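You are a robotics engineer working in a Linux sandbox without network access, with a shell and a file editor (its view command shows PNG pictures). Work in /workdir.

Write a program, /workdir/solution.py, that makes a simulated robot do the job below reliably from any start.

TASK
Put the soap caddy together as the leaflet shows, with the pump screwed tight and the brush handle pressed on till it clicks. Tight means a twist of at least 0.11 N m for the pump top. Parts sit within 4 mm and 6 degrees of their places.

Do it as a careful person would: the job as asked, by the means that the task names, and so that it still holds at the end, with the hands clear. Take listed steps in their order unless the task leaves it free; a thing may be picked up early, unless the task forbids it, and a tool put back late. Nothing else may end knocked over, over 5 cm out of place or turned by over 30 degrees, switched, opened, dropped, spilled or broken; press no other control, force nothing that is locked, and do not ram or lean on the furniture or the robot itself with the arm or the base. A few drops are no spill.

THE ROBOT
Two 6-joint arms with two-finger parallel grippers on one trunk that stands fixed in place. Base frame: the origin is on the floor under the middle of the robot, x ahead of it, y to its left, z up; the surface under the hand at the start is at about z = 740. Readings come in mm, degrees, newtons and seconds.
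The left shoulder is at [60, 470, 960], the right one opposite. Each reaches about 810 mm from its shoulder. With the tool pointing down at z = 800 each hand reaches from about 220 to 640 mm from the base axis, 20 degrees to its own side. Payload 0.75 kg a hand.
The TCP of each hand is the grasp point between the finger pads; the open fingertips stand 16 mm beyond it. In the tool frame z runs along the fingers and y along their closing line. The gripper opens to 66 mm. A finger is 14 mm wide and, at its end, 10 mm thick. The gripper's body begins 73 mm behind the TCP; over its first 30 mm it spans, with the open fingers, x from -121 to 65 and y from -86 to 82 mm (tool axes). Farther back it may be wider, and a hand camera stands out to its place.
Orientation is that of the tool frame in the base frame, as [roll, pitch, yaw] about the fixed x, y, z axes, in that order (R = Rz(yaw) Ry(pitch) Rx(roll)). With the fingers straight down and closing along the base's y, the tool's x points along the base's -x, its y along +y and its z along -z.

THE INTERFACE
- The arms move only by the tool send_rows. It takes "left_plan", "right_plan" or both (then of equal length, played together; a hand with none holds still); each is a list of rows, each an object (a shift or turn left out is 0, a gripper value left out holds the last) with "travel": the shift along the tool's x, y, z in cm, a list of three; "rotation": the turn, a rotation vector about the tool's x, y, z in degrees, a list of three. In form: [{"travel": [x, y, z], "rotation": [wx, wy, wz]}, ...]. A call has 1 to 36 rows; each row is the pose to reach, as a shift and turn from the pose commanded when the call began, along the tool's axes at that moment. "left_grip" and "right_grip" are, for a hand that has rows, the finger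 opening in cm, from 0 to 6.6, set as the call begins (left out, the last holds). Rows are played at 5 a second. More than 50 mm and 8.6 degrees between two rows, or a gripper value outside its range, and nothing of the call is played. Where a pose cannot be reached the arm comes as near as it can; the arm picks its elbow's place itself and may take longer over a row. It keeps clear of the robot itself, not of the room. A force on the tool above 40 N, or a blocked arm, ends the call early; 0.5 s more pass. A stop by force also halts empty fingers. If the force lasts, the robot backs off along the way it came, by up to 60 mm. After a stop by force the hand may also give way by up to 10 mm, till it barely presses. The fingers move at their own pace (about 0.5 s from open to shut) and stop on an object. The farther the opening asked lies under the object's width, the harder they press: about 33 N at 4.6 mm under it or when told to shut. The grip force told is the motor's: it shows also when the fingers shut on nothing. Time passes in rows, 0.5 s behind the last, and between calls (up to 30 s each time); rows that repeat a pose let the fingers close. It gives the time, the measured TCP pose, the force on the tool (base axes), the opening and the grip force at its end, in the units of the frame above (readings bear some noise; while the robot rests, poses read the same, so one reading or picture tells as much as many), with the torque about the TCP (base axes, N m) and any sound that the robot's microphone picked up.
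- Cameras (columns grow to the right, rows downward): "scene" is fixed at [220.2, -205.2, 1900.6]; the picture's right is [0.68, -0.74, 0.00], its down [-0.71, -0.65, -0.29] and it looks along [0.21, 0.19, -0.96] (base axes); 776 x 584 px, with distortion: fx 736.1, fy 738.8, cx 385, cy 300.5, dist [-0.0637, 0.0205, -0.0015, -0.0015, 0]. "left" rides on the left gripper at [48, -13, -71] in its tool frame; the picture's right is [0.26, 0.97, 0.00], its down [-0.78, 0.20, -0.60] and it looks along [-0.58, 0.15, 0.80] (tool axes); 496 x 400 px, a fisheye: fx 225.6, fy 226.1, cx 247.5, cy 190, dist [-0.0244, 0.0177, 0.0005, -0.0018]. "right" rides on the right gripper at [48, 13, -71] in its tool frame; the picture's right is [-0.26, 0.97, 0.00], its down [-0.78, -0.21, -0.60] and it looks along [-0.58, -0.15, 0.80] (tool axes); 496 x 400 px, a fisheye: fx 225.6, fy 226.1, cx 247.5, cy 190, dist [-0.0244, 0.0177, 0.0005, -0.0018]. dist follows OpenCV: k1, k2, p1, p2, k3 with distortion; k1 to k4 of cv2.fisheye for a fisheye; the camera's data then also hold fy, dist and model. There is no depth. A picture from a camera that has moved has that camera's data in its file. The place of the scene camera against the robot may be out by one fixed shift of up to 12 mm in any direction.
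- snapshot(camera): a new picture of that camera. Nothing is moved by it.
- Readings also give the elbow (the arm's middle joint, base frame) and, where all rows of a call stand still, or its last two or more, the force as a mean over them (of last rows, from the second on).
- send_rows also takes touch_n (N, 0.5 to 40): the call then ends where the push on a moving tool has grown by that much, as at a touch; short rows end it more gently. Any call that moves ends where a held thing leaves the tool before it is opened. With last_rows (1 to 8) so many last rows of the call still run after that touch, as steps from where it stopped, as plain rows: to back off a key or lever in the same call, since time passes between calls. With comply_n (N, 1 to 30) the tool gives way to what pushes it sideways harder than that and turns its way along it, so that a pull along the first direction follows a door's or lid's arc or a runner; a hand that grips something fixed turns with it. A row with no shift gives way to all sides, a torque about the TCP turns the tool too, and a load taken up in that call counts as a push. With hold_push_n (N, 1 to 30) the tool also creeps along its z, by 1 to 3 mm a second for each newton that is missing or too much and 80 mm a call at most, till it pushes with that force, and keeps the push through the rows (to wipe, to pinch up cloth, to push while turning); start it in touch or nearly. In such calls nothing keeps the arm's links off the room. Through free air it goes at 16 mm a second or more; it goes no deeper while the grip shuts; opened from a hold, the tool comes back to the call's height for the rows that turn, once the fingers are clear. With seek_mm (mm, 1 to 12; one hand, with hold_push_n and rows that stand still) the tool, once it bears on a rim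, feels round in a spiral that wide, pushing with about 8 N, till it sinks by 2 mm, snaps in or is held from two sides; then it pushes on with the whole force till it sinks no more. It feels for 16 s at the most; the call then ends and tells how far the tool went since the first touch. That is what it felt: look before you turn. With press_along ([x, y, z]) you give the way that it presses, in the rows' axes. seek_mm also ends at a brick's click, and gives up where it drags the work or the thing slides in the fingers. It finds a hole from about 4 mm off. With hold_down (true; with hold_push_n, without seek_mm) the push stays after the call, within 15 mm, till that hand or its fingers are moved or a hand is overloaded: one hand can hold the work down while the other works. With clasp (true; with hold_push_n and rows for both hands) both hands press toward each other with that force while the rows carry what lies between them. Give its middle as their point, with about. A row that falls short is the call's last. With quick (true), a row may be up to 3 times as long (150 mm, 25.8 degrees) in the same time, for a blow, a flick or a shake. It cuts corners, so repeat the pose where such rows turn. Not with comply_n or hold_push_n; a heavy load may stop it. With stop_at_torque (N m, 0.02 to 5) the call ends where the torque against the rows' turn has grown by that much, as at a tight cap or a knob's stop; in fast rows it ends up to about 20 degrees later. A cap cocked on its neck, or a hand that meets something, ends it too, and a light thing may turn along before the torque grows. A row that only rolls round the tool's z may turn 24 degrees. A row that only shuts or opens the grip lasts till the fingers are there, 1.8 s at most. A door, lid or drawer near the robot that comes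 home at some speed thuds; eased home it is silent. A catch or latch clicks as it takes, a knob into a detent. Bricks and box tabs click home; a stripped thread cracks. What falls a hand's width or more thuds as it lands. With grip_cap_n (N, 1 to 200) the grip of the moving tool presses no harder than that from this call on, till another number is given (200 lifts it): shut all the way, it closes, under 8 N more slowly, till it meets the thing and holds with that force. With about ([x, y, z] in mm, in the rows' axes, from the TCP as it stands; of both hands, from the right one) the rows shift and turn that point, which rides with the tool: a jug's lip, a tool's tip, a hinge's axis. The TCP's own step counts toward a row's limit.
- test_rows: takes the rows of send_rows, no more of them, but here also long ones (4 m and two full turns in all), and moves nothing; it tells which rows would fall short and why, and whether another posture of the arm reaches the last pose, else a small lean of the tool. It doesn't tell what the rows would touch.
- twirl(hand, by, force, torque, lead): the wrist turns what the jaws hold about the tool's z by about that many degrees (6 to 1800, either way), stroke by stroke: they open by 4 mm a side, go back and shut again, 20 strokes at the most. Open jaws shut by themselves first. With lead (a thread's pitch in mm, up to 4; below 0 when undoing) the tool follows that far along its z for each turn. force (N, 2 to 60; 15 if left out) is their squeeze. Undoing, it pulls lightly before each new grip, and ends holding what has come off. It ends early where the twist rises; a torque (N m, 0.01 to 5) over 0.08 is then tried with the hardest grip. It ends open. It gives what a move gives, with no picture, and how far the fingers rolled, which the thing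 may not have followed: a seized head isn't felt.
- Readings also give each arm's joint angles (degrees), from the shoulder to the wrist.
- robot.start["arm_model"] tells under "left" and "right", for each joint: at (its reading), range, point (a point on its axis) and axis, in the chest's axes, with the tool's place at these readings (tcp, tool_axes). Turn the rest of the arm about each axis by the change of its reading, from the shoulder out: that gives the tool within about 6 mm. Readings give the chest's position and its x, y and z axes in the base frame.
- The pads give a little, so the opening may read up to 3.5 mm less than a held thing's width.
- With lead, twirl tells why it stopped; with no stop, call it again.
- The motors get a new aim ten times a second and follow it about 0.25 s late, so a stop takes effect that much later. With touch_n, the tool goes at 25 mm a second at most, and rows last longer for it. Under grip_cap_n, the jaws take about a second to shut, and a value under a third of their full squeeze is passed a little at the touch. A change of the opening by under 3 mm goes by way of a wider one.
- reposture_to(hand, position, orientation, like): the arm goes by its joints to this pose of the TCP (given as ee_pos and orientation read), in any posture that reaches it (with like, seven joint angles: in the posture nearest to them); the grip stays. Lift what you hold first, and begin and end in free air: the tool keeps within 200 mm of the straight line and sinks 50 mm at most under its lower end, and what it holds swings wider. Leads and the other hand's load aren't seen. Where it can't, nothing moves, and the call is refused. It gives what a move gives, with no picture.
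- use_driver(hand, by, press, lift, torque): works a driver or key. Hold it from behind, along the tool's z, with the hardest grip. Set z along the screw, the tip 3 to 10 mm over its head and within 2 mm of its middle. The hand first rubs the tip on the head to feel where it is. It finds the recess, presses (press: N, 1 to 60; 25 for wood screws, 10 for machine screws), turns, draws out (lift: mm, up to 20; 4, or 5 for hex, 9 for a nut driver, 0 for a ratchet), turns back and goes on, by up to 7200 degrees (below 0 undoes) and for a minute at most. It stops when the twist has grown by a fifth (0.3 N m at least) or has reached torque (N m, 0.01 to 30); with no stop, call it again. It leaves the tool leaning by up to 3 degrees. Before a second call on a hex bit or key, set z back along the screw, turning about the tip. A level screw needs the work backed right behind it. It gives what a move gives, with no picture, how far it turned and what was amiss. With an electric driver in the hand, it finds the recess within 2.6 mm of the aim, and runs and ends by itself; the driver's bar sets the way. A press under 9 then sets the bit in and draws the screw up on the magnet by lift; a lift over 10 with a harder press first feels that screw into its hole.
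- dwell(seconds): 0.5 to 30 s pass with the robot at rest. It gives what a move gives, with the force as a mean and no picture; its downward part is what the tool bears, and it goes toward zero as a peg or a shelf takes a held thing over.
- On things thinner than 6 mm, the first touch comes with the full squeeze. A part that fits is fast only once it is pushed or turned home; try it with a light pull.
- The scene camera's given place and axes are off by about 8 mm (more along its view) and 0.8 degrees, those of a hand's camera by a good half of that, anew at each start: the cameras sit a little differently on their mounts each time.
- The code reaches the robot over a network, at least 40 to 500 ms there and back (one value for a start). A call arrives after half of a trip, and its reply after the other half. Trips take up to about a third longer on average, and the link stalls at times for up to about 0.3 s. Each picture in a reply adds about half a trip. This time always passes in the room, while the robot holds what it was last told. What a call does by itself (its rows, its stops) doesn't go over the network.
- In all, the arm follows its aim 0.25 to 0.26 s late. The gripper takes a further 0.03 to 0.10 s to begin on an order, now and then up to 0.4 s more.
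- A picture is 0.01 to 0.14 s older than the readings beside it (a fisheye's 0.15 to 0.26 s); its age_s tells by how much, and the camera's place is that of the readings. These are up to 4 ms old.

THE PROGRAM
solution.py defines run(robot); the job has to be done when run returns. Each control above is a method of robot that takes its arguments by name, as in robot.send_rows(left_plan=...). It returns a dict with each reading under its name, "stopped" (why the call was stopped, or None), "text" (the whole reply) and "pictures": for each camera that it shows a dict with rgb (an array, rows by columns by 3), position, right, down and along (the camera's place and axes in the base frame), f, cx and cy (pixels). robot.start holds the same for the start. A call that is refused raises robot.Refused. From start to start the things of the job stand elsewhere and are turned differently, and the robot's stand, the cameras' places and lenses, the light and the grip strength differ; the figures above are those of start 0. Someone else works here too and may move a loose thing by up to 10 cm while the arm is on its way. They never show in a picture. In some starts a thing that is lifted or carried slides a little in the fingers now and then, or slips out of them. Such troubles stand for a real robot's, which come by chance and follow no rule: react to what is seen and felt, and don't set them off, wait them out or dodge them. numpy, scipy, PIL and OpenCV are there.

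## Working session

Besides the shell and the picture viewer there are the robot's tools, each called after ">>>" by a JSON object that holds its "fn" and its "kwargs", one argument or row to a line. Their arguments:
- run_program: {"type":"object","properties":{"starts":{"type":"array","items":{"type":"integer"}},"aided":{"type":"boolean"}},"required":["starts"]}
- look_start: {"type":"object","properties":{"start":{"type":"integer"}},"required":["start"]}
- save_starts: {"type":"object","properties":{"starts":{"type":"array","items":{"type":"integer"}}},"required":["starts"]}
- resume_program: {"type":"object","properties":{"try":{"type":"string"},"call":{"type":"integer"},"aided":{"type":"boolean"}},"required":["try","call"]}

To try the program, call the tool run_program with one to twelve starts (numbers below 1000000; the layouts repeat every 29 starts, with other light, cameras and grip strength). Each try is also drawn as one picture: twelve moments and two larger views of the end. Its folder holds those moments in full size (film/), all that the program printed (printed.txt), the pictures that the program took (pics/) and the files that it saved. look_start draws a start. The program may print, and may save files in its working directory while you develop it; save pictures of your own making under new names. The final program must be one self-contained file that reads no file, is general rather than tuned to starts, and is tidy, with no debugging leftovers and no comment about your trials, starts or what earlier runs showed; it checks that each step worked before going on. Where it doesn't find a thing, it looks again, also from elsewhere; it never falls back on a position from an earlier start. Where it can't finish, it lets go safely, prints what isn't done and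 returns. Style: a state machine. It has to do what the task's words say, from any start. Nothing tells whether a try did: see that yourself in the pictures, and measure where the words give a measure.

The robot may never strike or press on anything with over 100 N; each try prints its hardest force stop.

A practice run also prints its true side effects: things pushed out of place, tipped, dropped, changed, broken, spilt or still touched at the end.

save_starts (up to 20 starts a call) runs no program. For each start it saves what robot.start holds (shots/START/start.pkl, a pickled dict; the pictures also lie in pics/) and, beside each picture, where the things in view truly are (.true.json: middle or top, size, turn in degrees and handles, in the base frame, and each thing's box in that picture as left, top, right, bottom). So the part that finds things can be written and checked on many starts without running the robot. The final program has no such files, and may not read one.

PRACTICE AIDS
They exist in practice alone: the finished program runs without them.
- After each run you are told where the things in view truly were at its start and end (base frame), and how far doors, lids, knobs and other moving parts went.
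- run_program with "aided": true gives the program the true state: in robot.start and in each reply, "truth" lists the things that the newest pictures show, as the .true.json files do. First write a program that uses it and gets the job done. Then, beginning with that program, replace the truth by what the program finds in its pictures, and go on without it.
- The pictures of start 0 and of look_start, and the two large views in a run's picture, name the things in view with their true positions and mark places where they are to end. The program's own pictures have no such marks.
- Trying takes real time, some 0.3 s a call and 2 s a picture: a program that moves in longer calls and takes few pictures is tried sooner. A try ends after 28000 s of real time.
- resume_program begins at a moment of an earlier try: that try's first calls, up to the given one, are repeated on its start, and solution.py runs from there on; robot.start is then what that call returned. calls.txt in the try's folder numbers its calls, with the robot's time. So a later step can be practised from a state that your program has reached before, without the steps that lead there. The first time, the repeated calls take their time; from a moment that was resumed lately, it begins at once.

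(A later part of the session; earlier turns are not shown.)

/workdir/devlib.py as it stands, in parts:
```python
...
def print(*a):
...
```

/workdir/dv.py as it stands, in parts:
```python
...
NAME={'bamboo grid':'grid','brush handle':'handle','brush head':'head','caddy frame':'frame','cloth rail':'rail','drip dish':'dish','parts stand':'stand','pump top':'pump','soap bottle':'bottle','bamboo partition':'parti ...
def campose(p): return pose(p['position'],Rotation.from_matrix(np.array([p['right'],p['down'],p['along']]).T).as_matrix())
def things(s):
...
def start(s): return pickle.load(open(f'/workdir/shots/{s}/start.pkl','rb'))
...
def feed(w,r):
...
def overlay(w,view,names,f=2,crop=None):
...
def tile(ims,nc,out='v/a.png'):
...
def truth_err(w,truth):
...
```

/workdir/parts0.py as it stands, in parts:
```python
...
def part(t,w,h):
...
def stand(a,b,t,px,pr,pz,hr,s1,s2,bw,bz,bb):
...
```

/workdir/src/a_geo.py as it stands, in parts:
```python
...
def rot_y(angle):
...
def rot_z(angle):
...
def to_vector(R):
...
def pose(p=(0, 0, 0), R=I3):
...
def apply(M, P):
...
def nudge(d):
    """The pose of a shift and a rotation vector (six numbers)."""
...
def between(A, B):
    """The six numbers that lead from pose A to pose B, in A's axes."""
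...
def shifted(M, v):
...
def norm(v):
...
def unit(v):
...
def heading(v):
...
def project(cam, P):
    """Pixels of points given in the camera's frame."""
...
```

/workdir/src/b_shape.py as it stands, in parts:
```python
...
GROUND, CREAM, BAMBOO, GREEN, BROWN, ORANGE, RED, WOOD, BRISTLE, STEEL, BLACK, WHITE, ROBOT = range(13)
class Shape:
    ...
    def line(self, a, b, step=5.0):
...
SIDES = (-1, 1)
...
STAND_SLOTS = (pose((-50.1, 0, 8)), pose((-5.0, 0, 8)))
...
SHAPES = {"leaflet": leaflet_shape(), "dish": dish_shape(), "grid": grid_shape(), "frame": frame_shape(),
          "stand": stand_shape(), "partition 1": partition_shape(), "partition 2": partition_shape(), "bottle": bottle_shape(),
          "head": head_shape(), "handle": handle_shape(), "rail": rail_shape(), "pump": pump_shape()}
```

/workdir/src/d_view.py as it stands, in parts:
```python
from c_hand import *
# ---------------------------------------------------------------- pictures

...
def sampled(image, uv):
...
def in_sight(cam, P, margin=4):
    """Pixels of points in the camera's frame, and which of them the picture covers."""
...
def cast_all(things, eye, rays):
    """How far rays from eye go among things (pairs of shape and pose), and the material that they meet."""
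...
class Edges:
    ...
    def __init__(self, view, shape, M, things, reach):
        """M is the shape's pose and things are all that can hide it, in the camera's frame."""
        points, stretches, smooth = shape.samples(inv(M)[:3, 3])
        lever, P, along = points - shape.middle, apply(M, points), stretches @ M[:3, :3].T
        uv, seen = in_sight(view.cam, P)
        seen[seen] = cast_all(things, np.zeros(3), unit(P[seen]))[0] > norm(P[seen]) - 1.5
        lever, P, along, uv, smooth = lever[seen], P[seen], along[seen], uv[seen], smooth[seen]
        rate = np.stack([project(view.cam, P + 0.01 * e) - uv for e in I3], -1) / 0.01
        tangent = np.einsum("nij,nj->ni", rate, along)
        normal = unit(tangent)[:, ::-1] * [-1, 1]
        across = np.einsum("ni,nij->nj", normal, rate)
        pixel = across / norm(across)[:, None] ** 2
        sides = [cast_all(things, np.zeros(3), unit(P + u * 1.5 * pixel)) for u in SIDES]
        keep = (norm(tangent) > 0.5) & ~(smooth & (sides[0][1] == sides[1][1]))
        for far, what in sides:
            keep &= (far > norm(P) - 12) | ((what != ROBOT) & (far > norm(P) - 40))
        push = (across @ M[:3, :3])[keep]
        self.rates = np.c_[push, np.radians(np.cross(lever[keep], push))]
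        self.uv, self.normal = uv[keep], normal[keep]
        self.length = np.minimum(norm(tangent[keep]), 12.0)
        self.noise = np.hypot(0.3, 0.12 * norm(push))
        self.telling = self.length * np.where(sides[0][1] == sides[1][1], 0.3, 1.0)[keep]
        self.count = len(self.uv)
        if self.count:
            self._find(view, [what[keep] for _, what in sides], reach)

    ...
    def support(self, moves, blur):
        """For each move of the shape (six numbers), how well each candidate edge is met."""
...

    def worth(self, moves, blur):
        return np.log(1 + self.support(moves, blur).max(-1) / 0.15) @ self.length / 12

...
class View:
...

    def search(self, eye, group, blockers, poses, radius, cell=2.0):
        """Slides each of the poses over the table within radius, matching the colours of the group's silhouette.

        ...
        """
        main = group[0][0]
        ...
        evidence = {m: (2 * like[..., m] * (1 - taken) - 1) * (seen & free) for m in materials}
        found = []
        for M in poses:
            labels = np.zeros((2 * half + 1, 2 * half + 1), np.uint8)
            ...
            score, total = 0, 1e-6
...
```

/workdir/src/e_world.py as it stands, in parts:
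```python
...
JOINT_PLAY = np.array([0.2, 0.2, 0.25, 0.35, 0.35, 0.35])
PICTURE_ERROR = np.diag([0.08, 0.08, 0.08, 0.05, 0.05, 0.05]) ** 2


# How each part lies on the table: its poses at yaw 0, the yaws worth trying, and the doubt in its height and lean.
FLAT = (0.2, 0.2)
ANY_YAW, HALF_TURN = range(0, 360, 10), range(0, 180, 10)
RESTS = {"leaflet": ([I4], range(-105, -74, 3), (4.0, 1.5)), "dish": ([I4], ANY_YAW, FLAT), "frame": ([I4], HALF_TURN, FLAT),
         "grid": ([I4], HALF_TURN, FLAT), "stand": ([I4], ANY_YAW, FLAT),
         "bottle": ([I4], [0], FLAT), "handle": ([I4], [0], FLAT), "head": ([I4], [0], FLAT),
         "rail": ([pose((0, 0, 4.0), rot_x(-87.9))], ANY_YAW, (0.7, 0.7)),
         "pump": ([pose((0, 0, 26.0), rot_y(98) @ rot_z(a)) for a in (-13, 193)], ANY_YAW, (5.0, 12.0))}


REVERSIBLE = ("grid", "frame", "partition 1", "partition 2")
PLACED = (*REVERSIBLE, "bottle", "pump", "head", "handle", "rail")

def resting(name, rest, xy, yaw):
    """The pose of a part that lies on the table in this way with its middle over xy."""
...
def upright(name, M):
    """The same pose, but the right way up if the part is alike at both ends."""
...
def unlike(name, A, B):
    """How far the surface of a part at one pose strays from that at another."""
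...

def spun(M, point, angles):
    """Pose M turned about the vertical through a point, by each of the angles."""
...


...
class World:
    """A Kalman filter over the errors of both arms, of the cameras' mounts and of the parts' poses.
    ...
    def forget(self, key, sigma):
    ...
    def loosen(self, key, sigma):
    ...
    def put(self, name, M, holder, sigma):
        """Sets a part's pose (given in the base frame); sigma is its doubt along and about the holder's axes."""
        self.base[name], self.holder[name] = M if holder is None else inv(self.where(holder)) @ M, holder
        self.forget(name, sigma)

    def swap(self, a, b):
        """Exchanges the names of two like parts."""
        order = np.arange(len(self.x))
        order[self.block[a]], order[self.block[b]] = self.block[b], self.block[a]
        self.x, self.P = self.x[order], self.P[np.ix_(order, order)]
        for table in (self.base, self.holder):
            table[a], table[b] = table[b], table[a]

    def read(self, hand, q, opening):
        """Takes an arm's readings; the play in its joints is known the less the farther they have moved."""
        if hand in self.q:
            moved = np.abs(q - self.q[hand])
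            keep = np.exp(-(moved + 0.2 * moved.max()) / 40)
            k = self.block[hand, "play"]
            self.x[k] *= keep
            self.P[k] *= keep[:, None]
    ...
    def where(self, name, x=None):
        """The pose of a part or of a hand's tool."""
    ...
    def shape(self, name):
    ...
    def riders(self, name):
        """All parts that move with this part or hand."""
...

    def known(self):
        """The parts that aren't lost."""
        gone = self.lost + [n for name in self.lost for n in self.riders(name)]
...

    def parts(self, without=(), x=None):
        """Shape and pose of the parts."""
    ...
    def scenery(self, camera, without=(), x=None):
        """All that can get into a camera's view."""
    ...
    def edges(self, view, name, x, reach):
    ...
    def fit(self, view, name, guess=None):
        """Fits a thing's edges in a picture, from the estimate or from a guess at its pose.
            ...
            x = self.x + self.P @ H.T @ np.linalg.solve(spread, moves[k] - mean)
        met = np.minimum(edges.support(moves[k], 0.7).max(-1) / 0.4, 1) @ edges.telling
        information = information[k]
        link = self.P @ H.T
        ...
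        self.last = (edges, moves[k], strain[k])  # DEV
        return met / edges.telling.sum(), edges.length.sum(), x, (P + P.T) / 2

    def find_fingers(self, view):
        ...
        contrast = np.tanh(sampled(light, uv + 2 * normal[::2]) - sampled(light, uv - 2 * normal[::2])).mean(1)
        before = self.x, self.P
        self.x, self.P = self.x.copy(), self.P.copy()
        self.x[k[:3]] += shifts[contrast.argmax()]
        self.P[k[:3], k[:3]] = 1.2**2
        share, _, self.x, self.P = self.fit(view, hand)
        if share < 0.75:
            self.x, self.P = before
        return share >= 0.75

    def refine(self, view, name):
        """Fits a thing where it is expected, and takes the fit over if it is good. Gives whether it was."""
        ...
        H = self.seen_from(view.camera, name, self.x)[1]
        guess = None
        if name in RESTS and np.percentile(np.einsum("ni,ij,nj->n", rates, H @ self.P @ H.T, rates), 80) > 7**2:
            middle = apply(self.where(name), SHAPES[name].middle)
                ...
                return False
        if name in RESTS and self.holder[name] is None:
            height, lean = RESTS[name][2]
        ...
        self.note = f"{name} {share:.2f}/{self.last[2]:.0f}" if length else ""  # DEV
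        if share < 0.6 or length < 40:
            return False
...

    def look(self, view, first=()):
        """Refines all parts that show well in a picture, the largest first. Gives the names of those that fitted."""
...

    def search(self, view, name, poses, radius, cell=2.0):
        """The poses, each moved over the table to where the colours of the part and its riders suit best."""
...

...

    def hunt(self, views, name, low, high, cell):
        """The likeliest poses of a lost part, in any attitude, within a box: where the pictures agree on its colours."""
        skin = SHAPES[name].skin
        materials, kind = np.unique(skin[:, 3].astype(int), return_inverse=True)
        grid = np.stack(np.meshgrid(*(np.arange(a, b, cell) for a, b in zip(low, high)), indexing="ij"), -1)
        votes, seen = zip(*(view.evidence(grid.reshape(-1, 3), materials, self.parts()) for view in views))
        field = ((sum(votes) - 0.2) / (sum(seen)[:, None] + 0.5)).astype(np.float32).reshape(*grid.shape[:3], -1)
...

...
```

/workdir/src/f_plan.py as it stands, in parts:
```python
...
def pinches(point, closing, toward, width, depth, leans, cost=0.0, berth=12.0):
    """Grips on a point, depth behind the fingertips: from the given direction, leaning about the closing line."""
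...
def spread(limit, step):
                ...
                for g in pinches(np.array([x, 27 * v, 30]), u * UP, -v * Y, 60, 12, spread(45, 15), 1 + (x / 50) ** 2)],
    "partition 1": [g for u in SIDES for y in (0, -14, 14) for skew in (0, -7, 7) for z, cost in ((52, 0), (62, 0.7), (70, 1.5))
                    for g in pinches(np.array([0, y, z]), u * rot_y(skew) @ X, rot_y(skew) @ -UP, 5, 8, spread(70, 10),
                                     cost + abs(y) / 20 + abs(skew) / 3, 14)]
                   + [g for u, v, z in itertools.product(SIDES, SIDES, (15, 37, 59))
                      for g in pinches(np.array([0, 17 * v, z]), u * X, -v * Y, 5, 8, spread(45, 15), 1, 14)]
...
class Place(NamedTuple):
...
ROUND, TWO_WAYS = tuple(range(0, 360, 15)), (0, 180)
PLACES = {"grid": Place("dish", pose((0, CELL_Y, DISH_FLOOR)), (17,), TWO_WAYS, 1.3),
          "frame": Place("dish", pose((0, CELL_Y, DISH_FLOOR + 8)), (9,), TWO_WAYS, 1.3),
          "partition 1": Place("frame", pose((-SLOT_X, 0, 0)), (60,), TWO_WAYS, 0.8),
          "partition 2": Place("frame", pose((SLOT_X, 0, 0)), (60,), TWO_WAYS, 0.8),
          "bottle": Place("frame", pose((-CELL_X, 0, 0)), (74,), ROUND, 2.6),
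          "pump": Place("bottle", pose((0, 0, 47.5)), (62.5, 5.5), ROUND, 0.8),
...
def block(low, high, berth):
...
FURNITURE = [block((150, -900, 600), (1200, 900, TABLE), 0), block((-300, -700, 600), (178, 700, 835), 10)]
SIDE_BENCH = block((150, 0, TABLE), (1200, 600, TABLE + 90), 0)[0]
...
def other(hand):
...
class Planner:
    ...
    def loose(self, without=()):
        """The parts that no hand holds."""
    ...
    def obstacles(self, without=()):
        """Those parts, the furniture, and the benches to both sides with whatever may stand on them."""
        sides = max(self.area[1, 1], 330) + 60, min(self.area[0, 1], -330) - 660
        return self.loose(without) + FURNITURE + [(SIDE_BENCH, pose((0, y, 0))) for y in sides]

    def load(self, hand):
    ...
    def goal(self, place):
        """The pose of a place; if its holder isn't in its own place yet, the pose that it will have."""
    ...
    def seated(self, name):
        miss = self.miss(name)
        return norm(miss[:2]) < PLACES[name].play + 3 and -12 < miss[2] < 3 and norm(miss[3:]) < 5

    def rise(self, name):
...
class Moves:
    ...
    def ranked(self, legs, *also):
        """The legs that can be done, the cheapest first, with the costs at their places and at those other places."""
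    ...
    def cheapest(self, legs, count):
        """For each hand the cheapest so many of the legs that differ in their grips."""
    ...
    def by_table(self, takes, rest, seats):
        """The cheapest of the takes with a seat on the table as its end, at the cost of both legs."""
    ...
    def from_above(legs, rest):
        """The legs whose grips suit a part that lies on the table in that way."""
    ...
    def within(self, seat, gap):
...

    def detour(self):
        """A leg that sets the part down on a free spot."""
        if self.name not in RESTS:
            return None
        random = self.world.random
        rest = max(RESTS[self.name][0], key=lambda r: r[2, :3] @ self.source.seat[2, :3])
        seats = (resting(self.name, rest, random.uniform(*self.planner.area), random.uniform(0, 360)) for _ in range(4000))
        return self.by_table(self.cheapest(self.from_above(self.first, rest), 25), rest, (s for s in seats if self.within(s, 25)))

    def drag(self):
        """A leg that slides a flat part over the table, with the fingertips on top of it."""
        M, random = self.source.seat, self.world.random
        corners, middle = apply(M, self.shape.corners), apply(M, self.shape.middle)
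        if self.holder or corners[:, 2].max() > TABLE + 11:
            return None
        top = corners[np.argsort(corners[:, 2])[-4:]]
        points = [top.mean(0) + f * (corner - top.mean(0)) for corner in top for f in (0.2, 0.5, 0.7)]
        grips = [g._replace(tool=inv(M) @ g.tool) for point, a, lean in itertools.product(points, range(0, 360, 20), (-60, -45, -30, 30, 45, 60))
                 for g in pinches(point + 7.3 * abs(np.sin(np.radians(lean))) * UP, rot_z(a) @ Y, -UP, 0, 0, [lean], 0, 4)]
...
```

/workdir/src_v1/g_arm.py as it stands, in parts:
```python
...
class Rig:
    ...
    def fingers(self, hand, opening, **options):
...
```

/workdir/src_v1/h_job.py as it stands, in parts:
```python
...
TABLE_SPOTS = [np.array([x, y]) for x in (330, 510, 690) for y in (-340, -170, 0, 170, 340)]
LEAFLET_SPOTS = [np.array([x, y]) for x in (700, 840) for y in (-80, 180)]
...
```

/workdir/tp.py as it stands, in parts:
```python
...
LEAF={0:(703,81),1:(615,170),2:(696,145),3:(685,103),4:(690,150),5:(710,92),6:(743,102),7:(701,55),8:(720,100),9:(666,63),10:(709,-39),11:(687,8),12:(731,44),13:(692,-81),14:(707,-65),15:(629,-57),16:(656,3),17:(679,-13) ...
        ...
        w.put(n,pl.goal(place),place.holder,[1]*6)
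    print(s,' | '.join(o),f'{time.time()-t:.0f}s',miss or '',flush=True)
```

```bash
cd /workdir && python - <<'E'
s=open('src/d_view.py').read()
s=s.replace('''        self.noise = np.hypot(0.3, 0.12 * norm(push))
''','''        self.noise, self.leeway = np.hypot(0.3, 0.12 * norm(push)), np.hypot(0.75, 0.5 * norm(push))
''')
s=s.replace('''    def worth(self, moves, blur):
''','''    def share(self, move):
        """How much of the edges is met after a move, with leeway for the model's own errors."""
        miss = (self.offset - (self.rates @ move)[:, None]) / self.leeway[:, None]
        return np.minimum((self.score * np.exp(-0.5 * miss**2)).max(1) / 0.25, 1) @ self.telling / self.telling.sum()

    def worth(self, moves, blur):
''')
s=s.replace('''    def search(self, eye, group''','''    def cover(self, shape, poses, things):
        """For each pose of a shape, how much of what it would cover in a hand's picture has its colours, less how much has not."""
        w = np.stack(np.meshgrid(*2 * [np.linspace(-1.1, 1.1, 64)]), -1).reshape(-1, 2)
        rays = np.c_[unit(w) * np.sin(norm(w))[:, None], np.cos(norm(w))]
        uv, seen = in_sight(self.cam, rays)
        col, row = np.rint(uv[seen]).astype(int).T
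        eye, rays = self.eye[:3, 3], rays[seen] @ self.eye[:3, :3].T
        behind, what = cast_all(things + self.arms, eye, rays)
        taken = self.like[row, col, what]
        casts = (cast_all([(shape, M)], eye, rays) for M in poses)
        return np.array([(self.like[row, col, material] * (2 - taken) - 1) @ (far < behind) for far, material in casts])

    def search(self, eye, group''')
open('src/d_view.py','w').write(s)

s=open('src/e_world.py').read()
s=s.replace('''PICTURE_ERROR = np.diag([0.08, 0.08, 0.08, 0.05, 0.05, 0.05]) ** 2

''','''PICTURE_ERROR = np.diag([0.08, 0.08, 0.08, 0.05, 0.05, 0.05]) ** 2
GOOD_FIT, FAIR_FIT = 0.66, 0.58  # shares of a part's edges that the picture bears out
''')
s=s.replace('''ANY_YAW, (5.0, 12.0))}


REVERSIBLE = ("grid", "frame", "partition 1", "partition 2")
''','''ANY_YAW, (5.0, 12.0))}
PARTITIONS = ("partition 1", "partition 2")
RESTS.update(dict.fromkeys(PARTITIONS, ([pose((0, 0, 2.5), rot_y(90))], HALF_TURN, FLAT)))
REVERSIBLE = ("grid", "frame", *PARTITIONS)
''')
s=s.replace('''def spun(M''','''def distinct(name, poses, count):
    """The first so many of a part's poses that differ from each other."""
    found = []
    for M in poses:
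        if len(found) < count and all(unlike(name, M, N) > 6 for N in found):
            found.append(M)
    return found


def spun(M''')
s=s.replace('''        self.forget(name, sigma)

    def swap(''','''        self.forget(name, sigma)
        self.lost = [n for n in self.lost if n != name]

    def expect(self, name, M, sigma):
        """Takes in that a part lies at a pose in its holder's frame, within sigma."""
        k, middle, now = self.block[name], SHAPES[name].middle, inv(self.where(self.holder[name])) @ self.where(name)
        gain = self.P[:, k] @ np.linalg.inv(self.P[np.ix_(k, k)] + np.diag(sigma) ** 2)
        self.x = self.x + gain @ np.r_[apply(M, middle) - apply(now, middle), to_vector(M[:3, :3] @ now[:3, :3].T)]
        self.P = self.P - gain @ self.P[k]

    def saved(self):
        return [v.copy() for v in (self.x, self.P, self.base, self.holder, self.lost)]

    def restore(self, saved):
        self.x, self.P, self.base, self.holder, self.lost = (v.copy() for v in saved)

    def swap(''')
s=s.replace('''    def known(self):
''','''    def held(self, hand):
        return next(iter(self.riders(hand)), None)

    def root(self, name):
        """The hand, or the part on the table, that carries a part."""
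        return self.root(self.holder[name]) if self.holder.get(name) else name

    def known(self):
''')
s=s.replace('''        met = np.minimum(edges.support(moves[k], 0.7).max(-1) / 0.4, 1) @ edges.telling
''','')
s=s.replace('return met / edges.telling.sum(), edges.length.sum()','return edges.share(moves[k]), edges.length.sum()')
s=s.replace('''        before = self.x, self.P
        self.x, self.P = self.x.copy(), self.P.copy()
        self.x[k[:3]] +=''','''        before = self.saved()
        self.x[k[:3]] +=''')
s=s.replace('''        if share < 0.75:
            self.x, self.P = before
        return share >= 0.75
''','''        if share < 0.8:
            self.restore(before)
        return share >= 0.8
''')
s=s.replace('''        guess = None
        if name in RESTS and np.percentile''','''        guess, on_table = None, self.holder[name] is None
        if on_table and np.percentile''')
s=s.replace('if name in RESTS and self.holder[name] is None:','if on_table:')
s=s.replace('if share < 0.6 or length < 40:','if share < GOOD_FIT or length < 40:')
s=s.replace('''    def look(self, view, first=()):''','''    def shows(self, view, name):
        """Whether enough of a part should be in a picture to tell if it is there."""
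        return self.edges(view, name, self.x, 1).telling.sum() > (60 if view.camera == "scene" else 130)

    def look(self, view, first=()):''')
a=s.index('    def search(self, view, name'); 
s=s[:a]+'''    # -- searching

    def search(self, view, name, poses, radius, cell=2.0):
        """The poses, each moved over the table to where the colours of the part and its riders suit best."""
        group = [name] + self.riders(name)
        shapes = [(SHAPES[n], inv(self.where(name)) @ self.where(n)) for n in group]
        return view.search(self.eye(view.camera), shapes, self.scenery(view.camera, group), poses, radius, cell)

    def find(self, view, name, spots, radius, least=FAIR_FIT):
        """Searches for a part that rests on the table near one of the spots, and keeps it if it is found."""
        rests, yaws, (height, lean) = RESTS[name]
        before, new = self.saved(), name not in self.base
        sigma = [25, 25, height, lean, lean, 10]
        self.put(name, I4, None, sigma)
        for partition, slot in zip(PARTITIONS, STAND_SLOTS if new and name == "stand" else ()):
            self.put(partition, slot, name, [0.5, 1, 0.2, 0.5, 1.5, 1])
        rough = [self.search(view, name, [resting(name, r, xy, a) for a in yaws], radius, 3.0)[0] for xy in spots for r in rests]
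        rough = [M for score, M in sorted(rough, key=lambda f: -f[0])[:4] if score > 0.15]
        trials = []
        for M, flip in itertools.product(rough, (0, 180) if name in ("dish", "stand") else (0,)):
            middle = apply(M, SHAPES[name].middle)
            score, M = self.search(view, name, spun(M, middle, flip + np.arange(-9, 10, 3) if len(yaws) > 1 else [0]), 14)[0]
            if score > 0.2 and not any(norm(between(M, t[2])) < 5 for t in trials):
                self.put(name, M, None, sigma)
                share, length, x, P = self.fit(view, name, M)
                trials.append((score + share * (length > 30), share, M, x, P))
        self.trials = sorted([t[:2] for t in trials])[::-1]  # DEV
        best = max(trials, key=lambda t: t[0], default=None)
        if best is None or best[0] < 1.08 or best[1] < least:
            self.restore(before)
            return False
        self.base[name], self.x, self.P = best[2:]
        self.loosen(name, [2, 2, height / 2, lean / 1.5, lean / 1.5, 2])
        return True

    def slid(self, views, name):
        """The likeliest poses of a part that has slid between the fingers."""
        pads = self.where(self.holder[name]) @ pose(8 * UP)
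        held, shifts, others = inv(pads) @ self.where(name), range(-36, 37, 6), self.parts([name] + self.riders(name))
        poses = [pads @ pose((x, 0, z), rot_y(a)) @ held for x in shifts for z in shifts for a in range(-40, 41, 10) if x * x + z * z < 1400]
        scores = sum(view.cover(SHAPES[name], poses, others) for view in views)
        return distinct(name, [poses[k] for k in np.argsort(-scores)[:60]], 6)

'''+s[s.index('    def hunt('):s.index('        found = []\n        for k in np.argsort(-scores)')]+'''        return distinct(name, [upright(name, pose(middles[k], turns[k]) @ pose(-SHAPES[name].middle)) for k in np.argsort(-scores)], 5)

    def adopt(self, views, name, poses, holder, sigma, least):
        """Fits a part in the pictures from each of the poses, and keeps the best if that share of its edges is met."""
        before = self.saved()
        best = least, before
        self.trials = []  # DEV
        for M in poses:
            self.restore(before)
            self.put(name, M, holder, sigma)
            for view in views:
                share, _, x, P = self.fit(view, name)
                if share > 0.45:
                    self.x, self.P = x, P
            shares, lengths = np.array([self.fit(view, name)[:2] for view in views]).T
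            share = shares @ lengths**0.5 / (np.sum(lengths**0.5) + 0.5)
            self.trials.append(round(share, 2))  # DEV
            if share > best[0]:
                best = share, self.saved()
        self.restore(best[1])
        print("   adopt", name, self.trials, between(poses[0], self.where(name)))  # DEV
        return best[1] is not before

    def regain(self, views, name):
        """Searches around for a part that doesn't fit where it was. Gives whether it was found."""
        M, holder, root = self.where(name), self.holder[name], self.root(name)
        middle, reach = apply(M, SHAPES[name].middle), SHAPES[name].radius + 70
        if holder in HANDS:
            sigma = [3, 1, 3, 2.5, 5, 2.5]
            return self.adopt(views, name, [M], holder, sigma, 0.8) or self.adopt(views, name, [M] + self.slid(views, name), holder, sigma, FAIR_FIT)
        if holder is None and any(self.find(view, name, [middle[:2]], 130, 0.75) for view in views):
            return True
        if holder and root in self.known() and not any(self.refine(view, root) for view in views) and self.regain(views, root):
            M = self.where(name)
        if self.adopt(views, name, [M], holder, [3] * 6, 0.75):
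            return True
        box = np.r_[middle[:2] - reach, TABLE], np.r_[middle[:2] + reach, TABLE + 175]
        if len(views) > 1 and self.adopt(views, name, self.hunt(views, name, *box, 4), None, [4, 4, 4, 6, 6, 6], 0.7):
            return True
        return self.adopt(views, name, [M], holder, [3] * 6, FAIR_FIT)
'''
s=s.replace('''materials, self.parts()) for view in views))''','''materials, others) for view in views))''')
s=s.replace('''        skin = SHAPES[name].skin
        materials, kind''','''        skin, others = SHAPES[name].skin, self.parts([name] + self.riders(name))
        materials, kind''')
open('src/e_world.py','w').write(s)

s=open('src/f_plan.py').read()
s=s.replace('''    "partition 1": [g for u in SIDES for y in (0, -14, 14) for skew in (0, -7, 7) for z, cost in ((52, 0), (62, 0.7), (70, 1.5))
                    for g in pinches(np.array([0, y, z]), u * rot_y(skew) @ X, rot_y(skew) @ -UP, 5, 8, spread(70, 10),
                                     cost + abs(y) / 20 + abs(skew) / 3, 14)]
''','''    "partition 1": [g for u in SIDES for y in (0, -14, 14) for z, cost in ((52, 0), (62, 0.7), (70, 2))
                    for g in pinches(np.array([0, y, z]), u * X, -UP, 5, 8, spread(70, 10), cost + abs(y) / 20, 14)]
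''')
s=s.replace('''        """Those parts, the furniture, and the benches to both sides with whatever may stand on them."""
        sides = max(self.area[1, 1], 330) + 60, min(self.area[0, 1], -330) - 660
        return self.loose(without) + FURNITURE + [(SIDE_BENCH, pose((0, y, 0))) for y in sides]
''','''        """Those parts, the furniture, the benches to both sides, and all room where an unseen leaflet might stand."""
        benches = [(SIDE_BENCH, pose((0, y, 0))) for y in (max(self.area[1, 1], 330) + 60, min(self.area[0, 1], -330) - 660)]
        wall = [(SHAPES["leaflet"], pose((self.area[1, 0] + 15, y, TABLE), rot_z(-90))) for y in (-210, 210)]
        return self.loose(without) + FURNITURE + benches + ([] if "leaflet" in self.world.base else wall)
''')
s=s.replace('''-12 < miss[2] < 3 and norm(miss[3:]) < 5
''','''-12 < miss[2] < 4 and norm(miss[3:]) < 5

    def settle(self, name):
        """Enters a seated part as resting in its place."""
        world, place, miss = self.world, PLACES[name], self.miss(name)
        M = world.where(name) if place.turns == ROUND else self.goal(place) @ nudge(miss)
        world.put(name, M, place.holder, [1, 1, 1, 1, 1, 3 if place.turns == ROUND else 0.6])
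        seat = place.seat @ pose(R=rot_z(heading((inv(self.goal(place)) @ M)[:3, 0]) * (place.turns == ROUND)))
        lean = 0.3 if name in ("grid", "frame", "bottle", "head") else 2
        world.expect(name, seat, [place.play + 0.5, place.play + 0.5, 20 if name == "pump" else 0.3, lean, lean, 20])
''')
s=s.replace('''        if self.name not in RESTS:
            return None
        random = self.world.random
        rest = max(RESTS[self.name][0], key=lambda r: r[2, :3] @ self.source.seat[2, :3])
        seats = (resting(self.name, rest, random.uniform(*self.planner.area), random.uniform(0, 360)) for _ in range(4000))
        return self.by_table(self.cheapest(self.from_above(self.first, rest), 25), rest, (s for s in seats if self.within(s, 25)))
''','''        rest = max(RESTS[self.name][0], key=lambda r: r[2, :3] @ self.source.seat[2, :3])
        return self.by_table(self.cheapest(self.from_above(self.first, rest), 25), rest, self.free_seats(rest))

    def aside(self):
        """A leg that just sets the held part down: as it rests best or, failing that, as it hangs."""
        hanging = pose(R=self.source.seat[:3, :3])
        for rest in (*RESTS[self.name][0], shifted(hanging, -apply(hanging, self.shape.corners)[:, 2].min() * UP)):
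            legs = [leg._replace(place=Place(None, seat)) for leg in self.from_above(self.first, rest)
                    for seat in itertools.islice(self.free_seats(rest), 100)]
            for leg in self.ranked(legs):
                return leg
        return None
''')
s=s.replace('''    def detour(self):''','''    def free_seats(self, rest):
        random = self.world.random
        seats = (resting(self.name, rest, random.uniform(*self.planner.area), random.uniform(0, 360)) for _ in range(4000))
        return (seat for seat in seats if self.within(seat, 25))

    def detour(self):''')
open('src/f_plan.py','w').write(s)
E
cat > tf.py <<'E'
# survey test on saved starts
from dv import *
from tp import LEAF
for s in map(int,sys.argv[1:]):
    d=start(s); w=World(d['pictures']['scene']); feed(w,d); v=w.view('scene',d['pictures']['scene']); o=[]; t=time.time()
    T=things(s)
    for n in RESTS:
        if n in PARTITIONS: continue
        ok=w.find(v,n,LEAFLET_SPOTS,140) if n=='leaflet' else w.find(v,n,TABLE_SPOTS,95)
        e=norm(w.where(n)[:2,3]-LEAF[s%29]) if ok and n=='leaflet' else norm(truth_err(w,T).get(n,np.zeros(3))[:2]) if ok else 0
        b=w.trials[0] if w.trials else (0,0)
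        o.append(f'{n[:4]}{"" if ok else " NO"} {b[0]:.1f}/{b[1]:.2f}'.replace('0.','.')+(f' ERR{e:.0f}' if e>35 else ''))
    print(s,' '.join(o),f'{time.time()-t:.0f}s',flush=True)
E
export OMP_NUM_THREADS=1 OPENBLAS_NUM_THREADS=1; (python tf.py $(seq 0 2 39) > /tmp/a.txt & python tf.py $(seq 1 2 39) > /tmp/b.txt; wait); cat /tmp/a.txt /tmp/b.txt | sort -n
```

```text
0 leaf 1.3/.87 dish 1.9/.99 fram 1.5/.98 grid 2.0/1.00 stan 1.8/.99 bott 1.7/.90 hand 1.9/.93 head 1.7/.99 rail NO 1.0/.59 pump 1.4/.94 27s
1 leaf 1.1/.76 dish 1.7/1.00 fram 1.6/.87 grid 1.7/.97 stan 1.4/.91 bott 1.5/.86 hand NO .8/.57 head NO .6/.42 rail 1.1/.72 ERR52 pump 1.5/.96 29s
2 leaf 1.3/.89 dish 1.6/.99 fram 1.8/.99 grid 1.9/1.00 stan 1.8/.99 bott 1.5/.85 hand 1.9/.95 head 1.8/1.00 rail 1.6/.99 pump 1.5/.96 27s
3 leaf 1.4/.95 dish 1.8/.99 fram 1.2/.99 grid 1.6/.96 stan 1.8/.97 bott 1.7/.93 hand 1.7/.97 head 1.8/.99 rail 1.2/.75 ERR43 pump 1.6/.96 26s
4 leaf 1.1/.77 ERR263 dish 1.9/.98 fram 1.3/.85 grid 1.6/1.00 stan 1.8/.96 bott 1.6/.81 hand 1.4/.88 head 1.7/.93 rail 1.3/.76 ERR37 pump NO 1.0/.67 26s
5 leaf 1.4/.95 dish NO 1.0/.41 fram 1.6/.98 grid 1.9/.98 stan 1.6/.98 bott 1.5/.87 hand 1.7/1.00 head 1.4/.93 rail NO 1.1/.69 pump 1.5/.90 28s
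6 leaf 1.3/.89 dish 1.4/.84 fram 1.8/.98 grid 1.9/.98 stan 1.8/.98 bott 1.6/.86 hand 1.9/.98 head 1.3/.95 rail 1.8/.99 pump 1.5/.96 25s
7 leaf 1.4/1.00 dish 1.7/.95 fram 1.7/.99 grid 1.9/1.00 stan 1.8/1.00 bott 1.5/.86 hand 1.9/.94 head 1.8/1.00 rail 1.4/1.00 pump 1.5/.89 26s
8 leaf NO .7/.37 dish 1.9/.99 fram NO .5/.25 grid 1.9/1.00 stan 1.1/.74 ERR485 bott 1.7/.92 hand 1.9/1.00 head 1.6/.91 rail 1.8/.97 pump 1.5/.92 27s
9 leaf 1.3/.99 dish 1.9/.99 fram 1.7/.97 grid 1.4/.76 ERR434 stan 1.7/.98 bott 1.1/.78 hand 1.4/.90 head NO .8/.46 rail 1.1/.70 ERR38 pump 1.4/.97 27s
10 leaf 1.2/.85 dish 1.3/.73 ERR224 fram 1.8/.96 grid 1.7/.97 stan 1.6/.97 bott NO 1.0/.72 hand 1.8/.93 head 1.7/.90 rail 1.8/.96 pump 1.4/.94 25s
11 leaf 1.5/1.00 dish 1.9/.99 fram 1.4/.99 grid 1.7/1.00 stan 1.8/.95 bott 1.6/.89 hand 1.9/.97 head 1.7/.92 rail NO 1.0/.63 pump 1.4/.96 28s
12 leaf 1.4/1.00 dish 1.1/.78 ERR298 fram 1.7/.90 grid 1.4/1.00 stan 1.7/.94 bott 1.5/.90 hand 1.8/.96 head 1.5/.94 rail 1.8/.99 pump 1.5/.97 27s
13 leaf 1.4/1.00 dish 1.3/.97 fram 1.8/.94 grid 1.6/1.00 stan 1.8/.98 bott 1.6/.89 hand 1.9/1.00 head 1.3/.92 rail 1.8/.98 pump 1.5/.94 26s
14 leaf 1.2/.83 dish 1.6/.97 fram 1.7/.97 grid 1.9/1.00 stan 1.8/.97 bott 1.6/.87 hand 1.9/.99 head 1.7/.99 rail 1.7/.98 pump 1.5/.93 26s
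15 leaf 1.3/.92 dish 1.4/.96 fram 1.8/1.00 grid 1.2/.84 ERR324 stan 1.3/.91 ERR233 bott NO 1.0/.64 hand 1.9/.98 head NO .9/.60 rail 1.6/.97 pump 1.4/.96 26s
16 leaf 1.4/1.00 dish 1.8/.98 fram 1.5/.95 grid 1.5/1.00 stan 1.7/.98 bott 1.6/.86 hand 1.8/.94 head 1.7/.98 rail NO 1.0/.59 pump 1.6/.99 23s
17 leaf 1.3/.91 dish 1.7/1.00 fram 1.6/.98 grid 1.5/.99 stan 1.9/.99 bott 1.7/.93 hand 1.5/1.00 head 1.7/.97 rail 1.4/.99 pump 1.4/.95 25s
18 leaf 1.4/.95 dish 1.9/.99 fram 1.7/.99 grid 1.8/.96 stan 1.7/.98 bott 1.6/.85 hand 1.9/.99 head 1.7/.95 rail 1.2/.79 pump 1.6/.98 24s
19 leaf 1.3/1.00 dish 1.9/.99 fram 1.4/1.00 grid 1.4/.88 stan 1.6/.95 bott 1.5/.87 hand 1.7/1.00 head 1.5/.93 rail NO 1.0/.62 pump 1.4/.95 26s
20 leaf 1.5/1.00 dish 1.8/.99 fram 1.8/.99 grid 1.9/1.00 stan 1.8/.96 bott 1.5/.84 hand 1.8/.94 head 1.5/.95 rail 1.5/.99 pump 1.5/.97 33s
21 leaf 1.4/1.00 dish 1.7/.98 fram 1.8/.96 grid 1.9/1.00 stan 1.8/.99 bott 1.6/.90 hand 1.9/.96 head 1.6/.98 rail 1.6/.98 pump 1.4/.90 34s
22 leaf 1.2/.92 dish 1.8/.99 fram NO .3/.13 grid 1.6/.99 stan 1.4/.95 bott 1.7/.92 hand 1.9/.98 head 1.6/.99 rail NO 1.0/.65 pump 1.4/.97 36s
23 leaf 1.4/.99 dish 1.8/.99 fram 1.5/.98 grid 1.6/.97 stan 1.6/.96 bott 1.6/.85 hand NO .9/.69 head 1.7/.98 rail 1.1/.67 ERR46 pump 1.3/.94 35s
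24 leaf NO 1.0/.72 dish 1.4/.99 fram 1.8/.97 grid 1.3/.81 ERR200 stan 1.9/.95 bott 1.5/.81 hand 1.8/.90 head 1.7/.98 rail 1.5/.96 pump 1.4/.92 30s
25 leaf 1.4/.99 dish 1.6/.97 fram 1.5/.99 grid 1.7/.98 stan 1.6/.97 bott NO .6/.45 hand 1.6/.97 head 1.1/.75 rail 1.2/.69 ERR52 pump 1.5/.93 28s
26 leaf 1.3/1.00 dish 1.9/.99 fram NO .5/.30 grid 1.8/.97 stan 1.5/.92 bott 1.6/.87 hand 1.9/.97 head 1.7/.91 rail 1.8/.99 pump 1.6/.97 24s
27 leaf 1.4/1.00 dish 1.7/.99 fram 1.4/.94 grid 1.5/.99 stan 1.6/.95 bott 1.6/.90 hand 1.8/1.00 head 1.4/.93 rail 1.1/.73 pump 1.6/.98 24s
28 leaf 1.4/1.00 dish 1.4/.64 ERR281 fram 1.8/.97 grid 1.9/1.00 stan 1.5/.98 bott 1.6/.88 hand 1.8/.91 head 1.7/.93 rail 1.6/.96 pump 1.3/.86 25s
29 leaf 1.1/.73 ERR70 dish 1.9/.98 ERR37 fram 1.7/.98 grid 1.9/1.00 stan 1.8/.98 bott 1.6/.87 hand 1.9/.96 head 1.7/.97 rail 1.7/.98 pump 1.5/.93 23s
30 leaf NO 1.0/.69 dish 1.9/.98 fram 1.2/.94 grid 1.8/.99 stan 1.8/.95 bott 1.6/.85 hand 1.9/.98 head 1.5/.99 rail 1.6/.87 pump 1.5/.96 22s
31 leaf NO .8/.44 dish 1.9/.98 fram 1.8/.99 grid 1.9/.94 stan 1.7/.98 bott 1.8/.95 hand 1.9/.98 head 1.7/.97 rail 1.7/.96 pump 1.4/.92 22s
32 leaf 1.3/.90 dish 1.5/.99 fram 1.7/.94 grid 1.8/.98 stan 1.7/.97 bott 1.4/.83 hand 1.8/.99 head 1.3/1.00 rail 1.8/.99 pump 1.6/.95 22s
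33 leaf 1.3/.95 ERR283 dish 1.9/.97 fram NO .0/.00 grid 1.7/.88 stan 1.4/.93 bott 1.6/.85 hand 1.9/.99 head 1.7/.98 rail 1.4/.83 ERR36 pump 1.5/.96 21s
34 leaf 1.4/1.00 dish 1.7/1.00 fram 1.5/.99 grid 1.9/1.00 stan 1.6/.97 bott 1.5/.88 hand 1.9/.97 head 1.5/.94 rail 1.1/.77 ERR459 pump 1.5/.88 22s
35 leaf 1.2/.88 ERR40 dish 1.8/.98 fram 1.5/.98 grid 1.7/1.00 stan 1.8/.95 bott 1.6/.81 hand 1.9/.98 head 1.5/.97 rail 1.4/.99 pump NO .9/.55 23s
36 leaf 1.3/.98 dish 1.5/.97 fram 1.7/.97 grid 1.6/.92 stan 1.8/.99 bott NO .6/.32 hand 1.8/.91 head 1.4/1.00 rail 1.7/.98 pump 1.6/.97 28s
37 leaf 1.2/1.00 ERR85 dish 1.9/.99 fram 1.4/.97 grid NO 1.0/.65 stan 1.6/.96 bott 1.6/.85 hand 1.8/.96 head 1.7/.96 rail NO 1.0/.60 pump 1.4/.86 29s
38 leaf NO .9/.49 dish 1.3/1.00 ERR38 fram 1.7/.98 ERR37 grid 1.4/.78 ERR291 stan 1.3/.85 ERR223 bott 1.3/.86 ERR37 hand 1.9/.95 ERR38 head 1.4/.95 ERR40 rail 1.8/.99 ERR35 pump NO 1.0/.65 28s
39 leaf 1.3/1.00 dish 1.4/.96 fram 1.8/.98 grid 1.7/.97 stan 1.6/.97 bott 1.5/.80 hand 1.8/.97 head 1.7/.96 rail 1.8/.96 pump 1.4/.96 30s
```

```bash
cd /workdir && export OMP_NUM_THREADS=1 OPENBLAS_NUM_THREADS=1 && cat > t.py <<'E'
from dv import *
from tp import LEAF
print(np.array([start(s)['pictures']['scene']['position'] for s in range(40)]).round().T.astype(int))
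ims=[]
for s in (33,8,24,30,31,38):
    d=start(s); w=World(d['pictures']['scene']); feed(w,d); v=w.view('scene',d['pictures']['scene'])
    ok=w.find(v,'leaflet',LEAFLET_SPOTS,140)
    if not ok: w.put('leaflet',pose((*LEAF[s%29],740),rot_z(-90)),None,[1]*6)
    ims.append(overlay(w,v,['leaflet'],.85))
tile(ims,3)
E
python t.py
```

```text
[[ 220  -34  193  150   23   98  329  305   83  -56  306  119  274  261  261  156  112   88  203  -60  169  327   62   79  206   99   56  160  251  186  111   57   80   55  -10  260  308   64   80
   297]
 [-205  -74  -77   67  183  -26  319   22   28  216  155   41  237   87  182  104   44   68   65  115   -6    5    1   57  318  -87  151    9   82 -340 -184 -617  362 -135 -118  351 -187  273  452
   176]
 [1901 2079 1931 1762 1999 1796 1772 1739 1700 1984 1710 1872 1715 1725 1753 1829 2061 2038 1895 2014 1923 1772 1700 1769 1754 2054 1665 1717 1837 1880 1911 1760 2068 1667 2123 1750 1699 1701 1973
  1705]]
```

View /workdir/v/a.png

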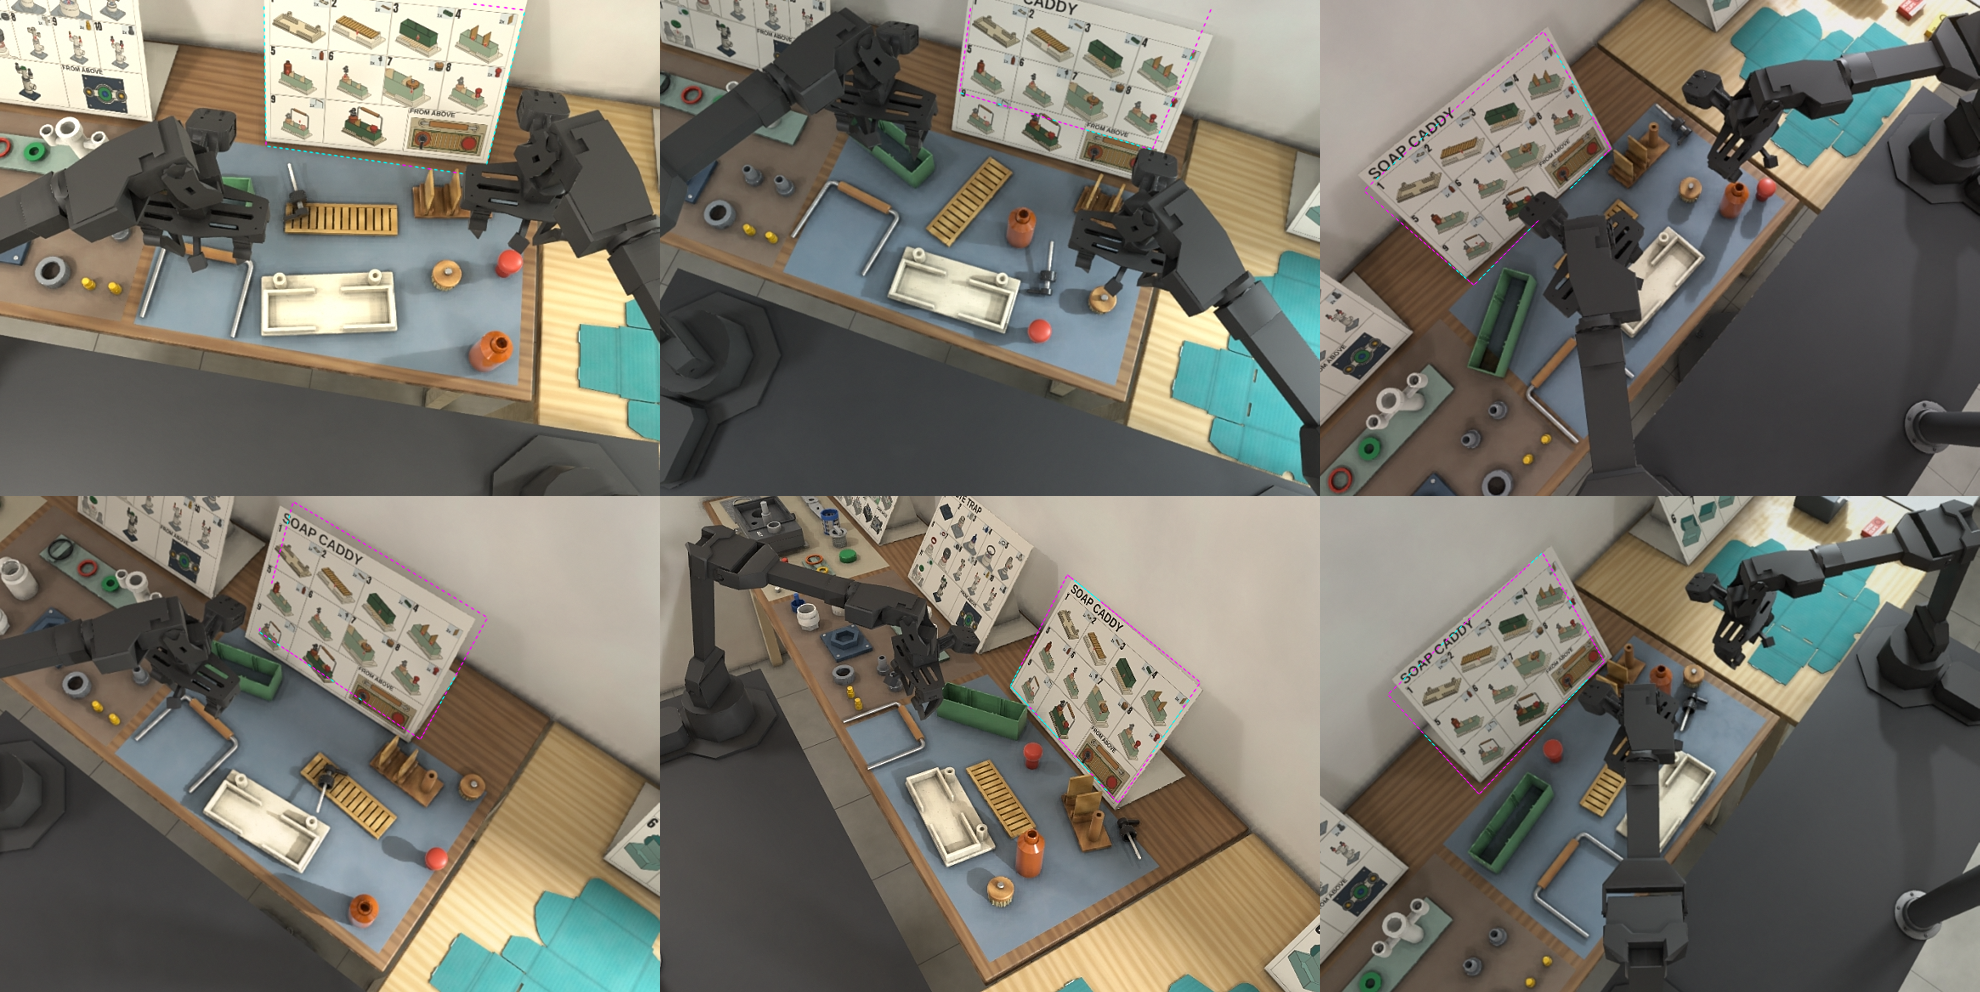

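```bash
cd /workdir && export OMP_NUM_THREADS=1 OPENBLAS_NUM_THREADS=1 && cat > t.py <<'E'
from dv import *
ims=[]
for s in (11,20):
    d=start(s); w=World(d['pictures']['scene']); feed(w,d); v=w.view('scene',d['pictures']['scene'])
    print(w.find(v,'leaflet',LEAFLET_SPOTS,140), w.trials, between(I4,w.where('leaflet')))
    u,h=np.meshgrid(np.arange(-230,230,.5),np.arange(320,-20,-.5)); sl=np.array([0,142,264])/np.hypot(142,264)
    P=u[...,None]*np.array([1.,0,0])+h[...,None]*sl
    uv=project(v.cam,apply(inv(w.eye('scene'))@w.where('leaflet'),P))
    im=cv2.remap(v.cam['rgb'],uv[...,0].astype('f'),uv[...,1].astype('f'),cv2.INTER_CUBIC)[...,::-1].copy()
    g=sampled(v.like[...,GREEN],uv)>.5
    n,lab,st,c=cv2.connectedComponentsWithStats(g.astype(np.uint8))
    print([(round(-230+c[i,0]/2),round(320-c[i,1]/2),int(st[i,2]/2),int(st[i,3]/2),int(st[i,4]/4)) for i in range(1,n) if st[i,4]>300])
    for x in range(-200,201,50): cv2.putText(im,str(x),(int((x+230)*2)-10,675),0,.4,(0,0,255)); cv2.line(im,((x+230)*2,650),((x+230)*2,660),(0,0,255))
    for y in range(0,301,50): cv2.putText(im,str(y),(0,int((320-y)*2)),0,.4,(0,0,255)); cv2.line(im,(25,(320-y)*2),(35,(320-y)*2),(0,0,255))
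    ims.append(im)
tile(ims,2)
E
python t.py
```

```text
True [(np.float64(1.4726639688014984), np.float64(1.0)), (np.float64(0.8563764078386789), np.float64(0.5016583783396249))] [675.65   5.08 741.35  -0.7    1.81 -92.97]
[(47, 227, 62, 40, 1415), (138, 216, 47, 33, 448), (173, 209, 12, 18, 154), (32, 130, 64, 44, 1014), (-151, 125, 49, 19, 312), (-60, 123, 28, 13, 116), (154, 119, 46, 18, 287), (-36, 118, 13, 11, 77), (-29, 42, 67, 35, 1054)]
True [(np.float64(1.4728244543075562), np.float64(1.0)), (np.float64(0.7280790413372122), np.float64(0.4660331214420402))] [725.12 140.06 742.54  -1.22   1.12 -86.55]
[(48, 225, 62, 39, 1390), (150, 213, 60, 34, 646), (32, 129, 63, 42, 975), (151, 120, 50, 19, 295), (-148, 120, 49, 16, 295), (-56, 118, 29, 12, 98), (-34, 115, 9, 11, 78), (-28, 39, 67, 32, 1005), (-153, 30, 41, 14, 140)]
```

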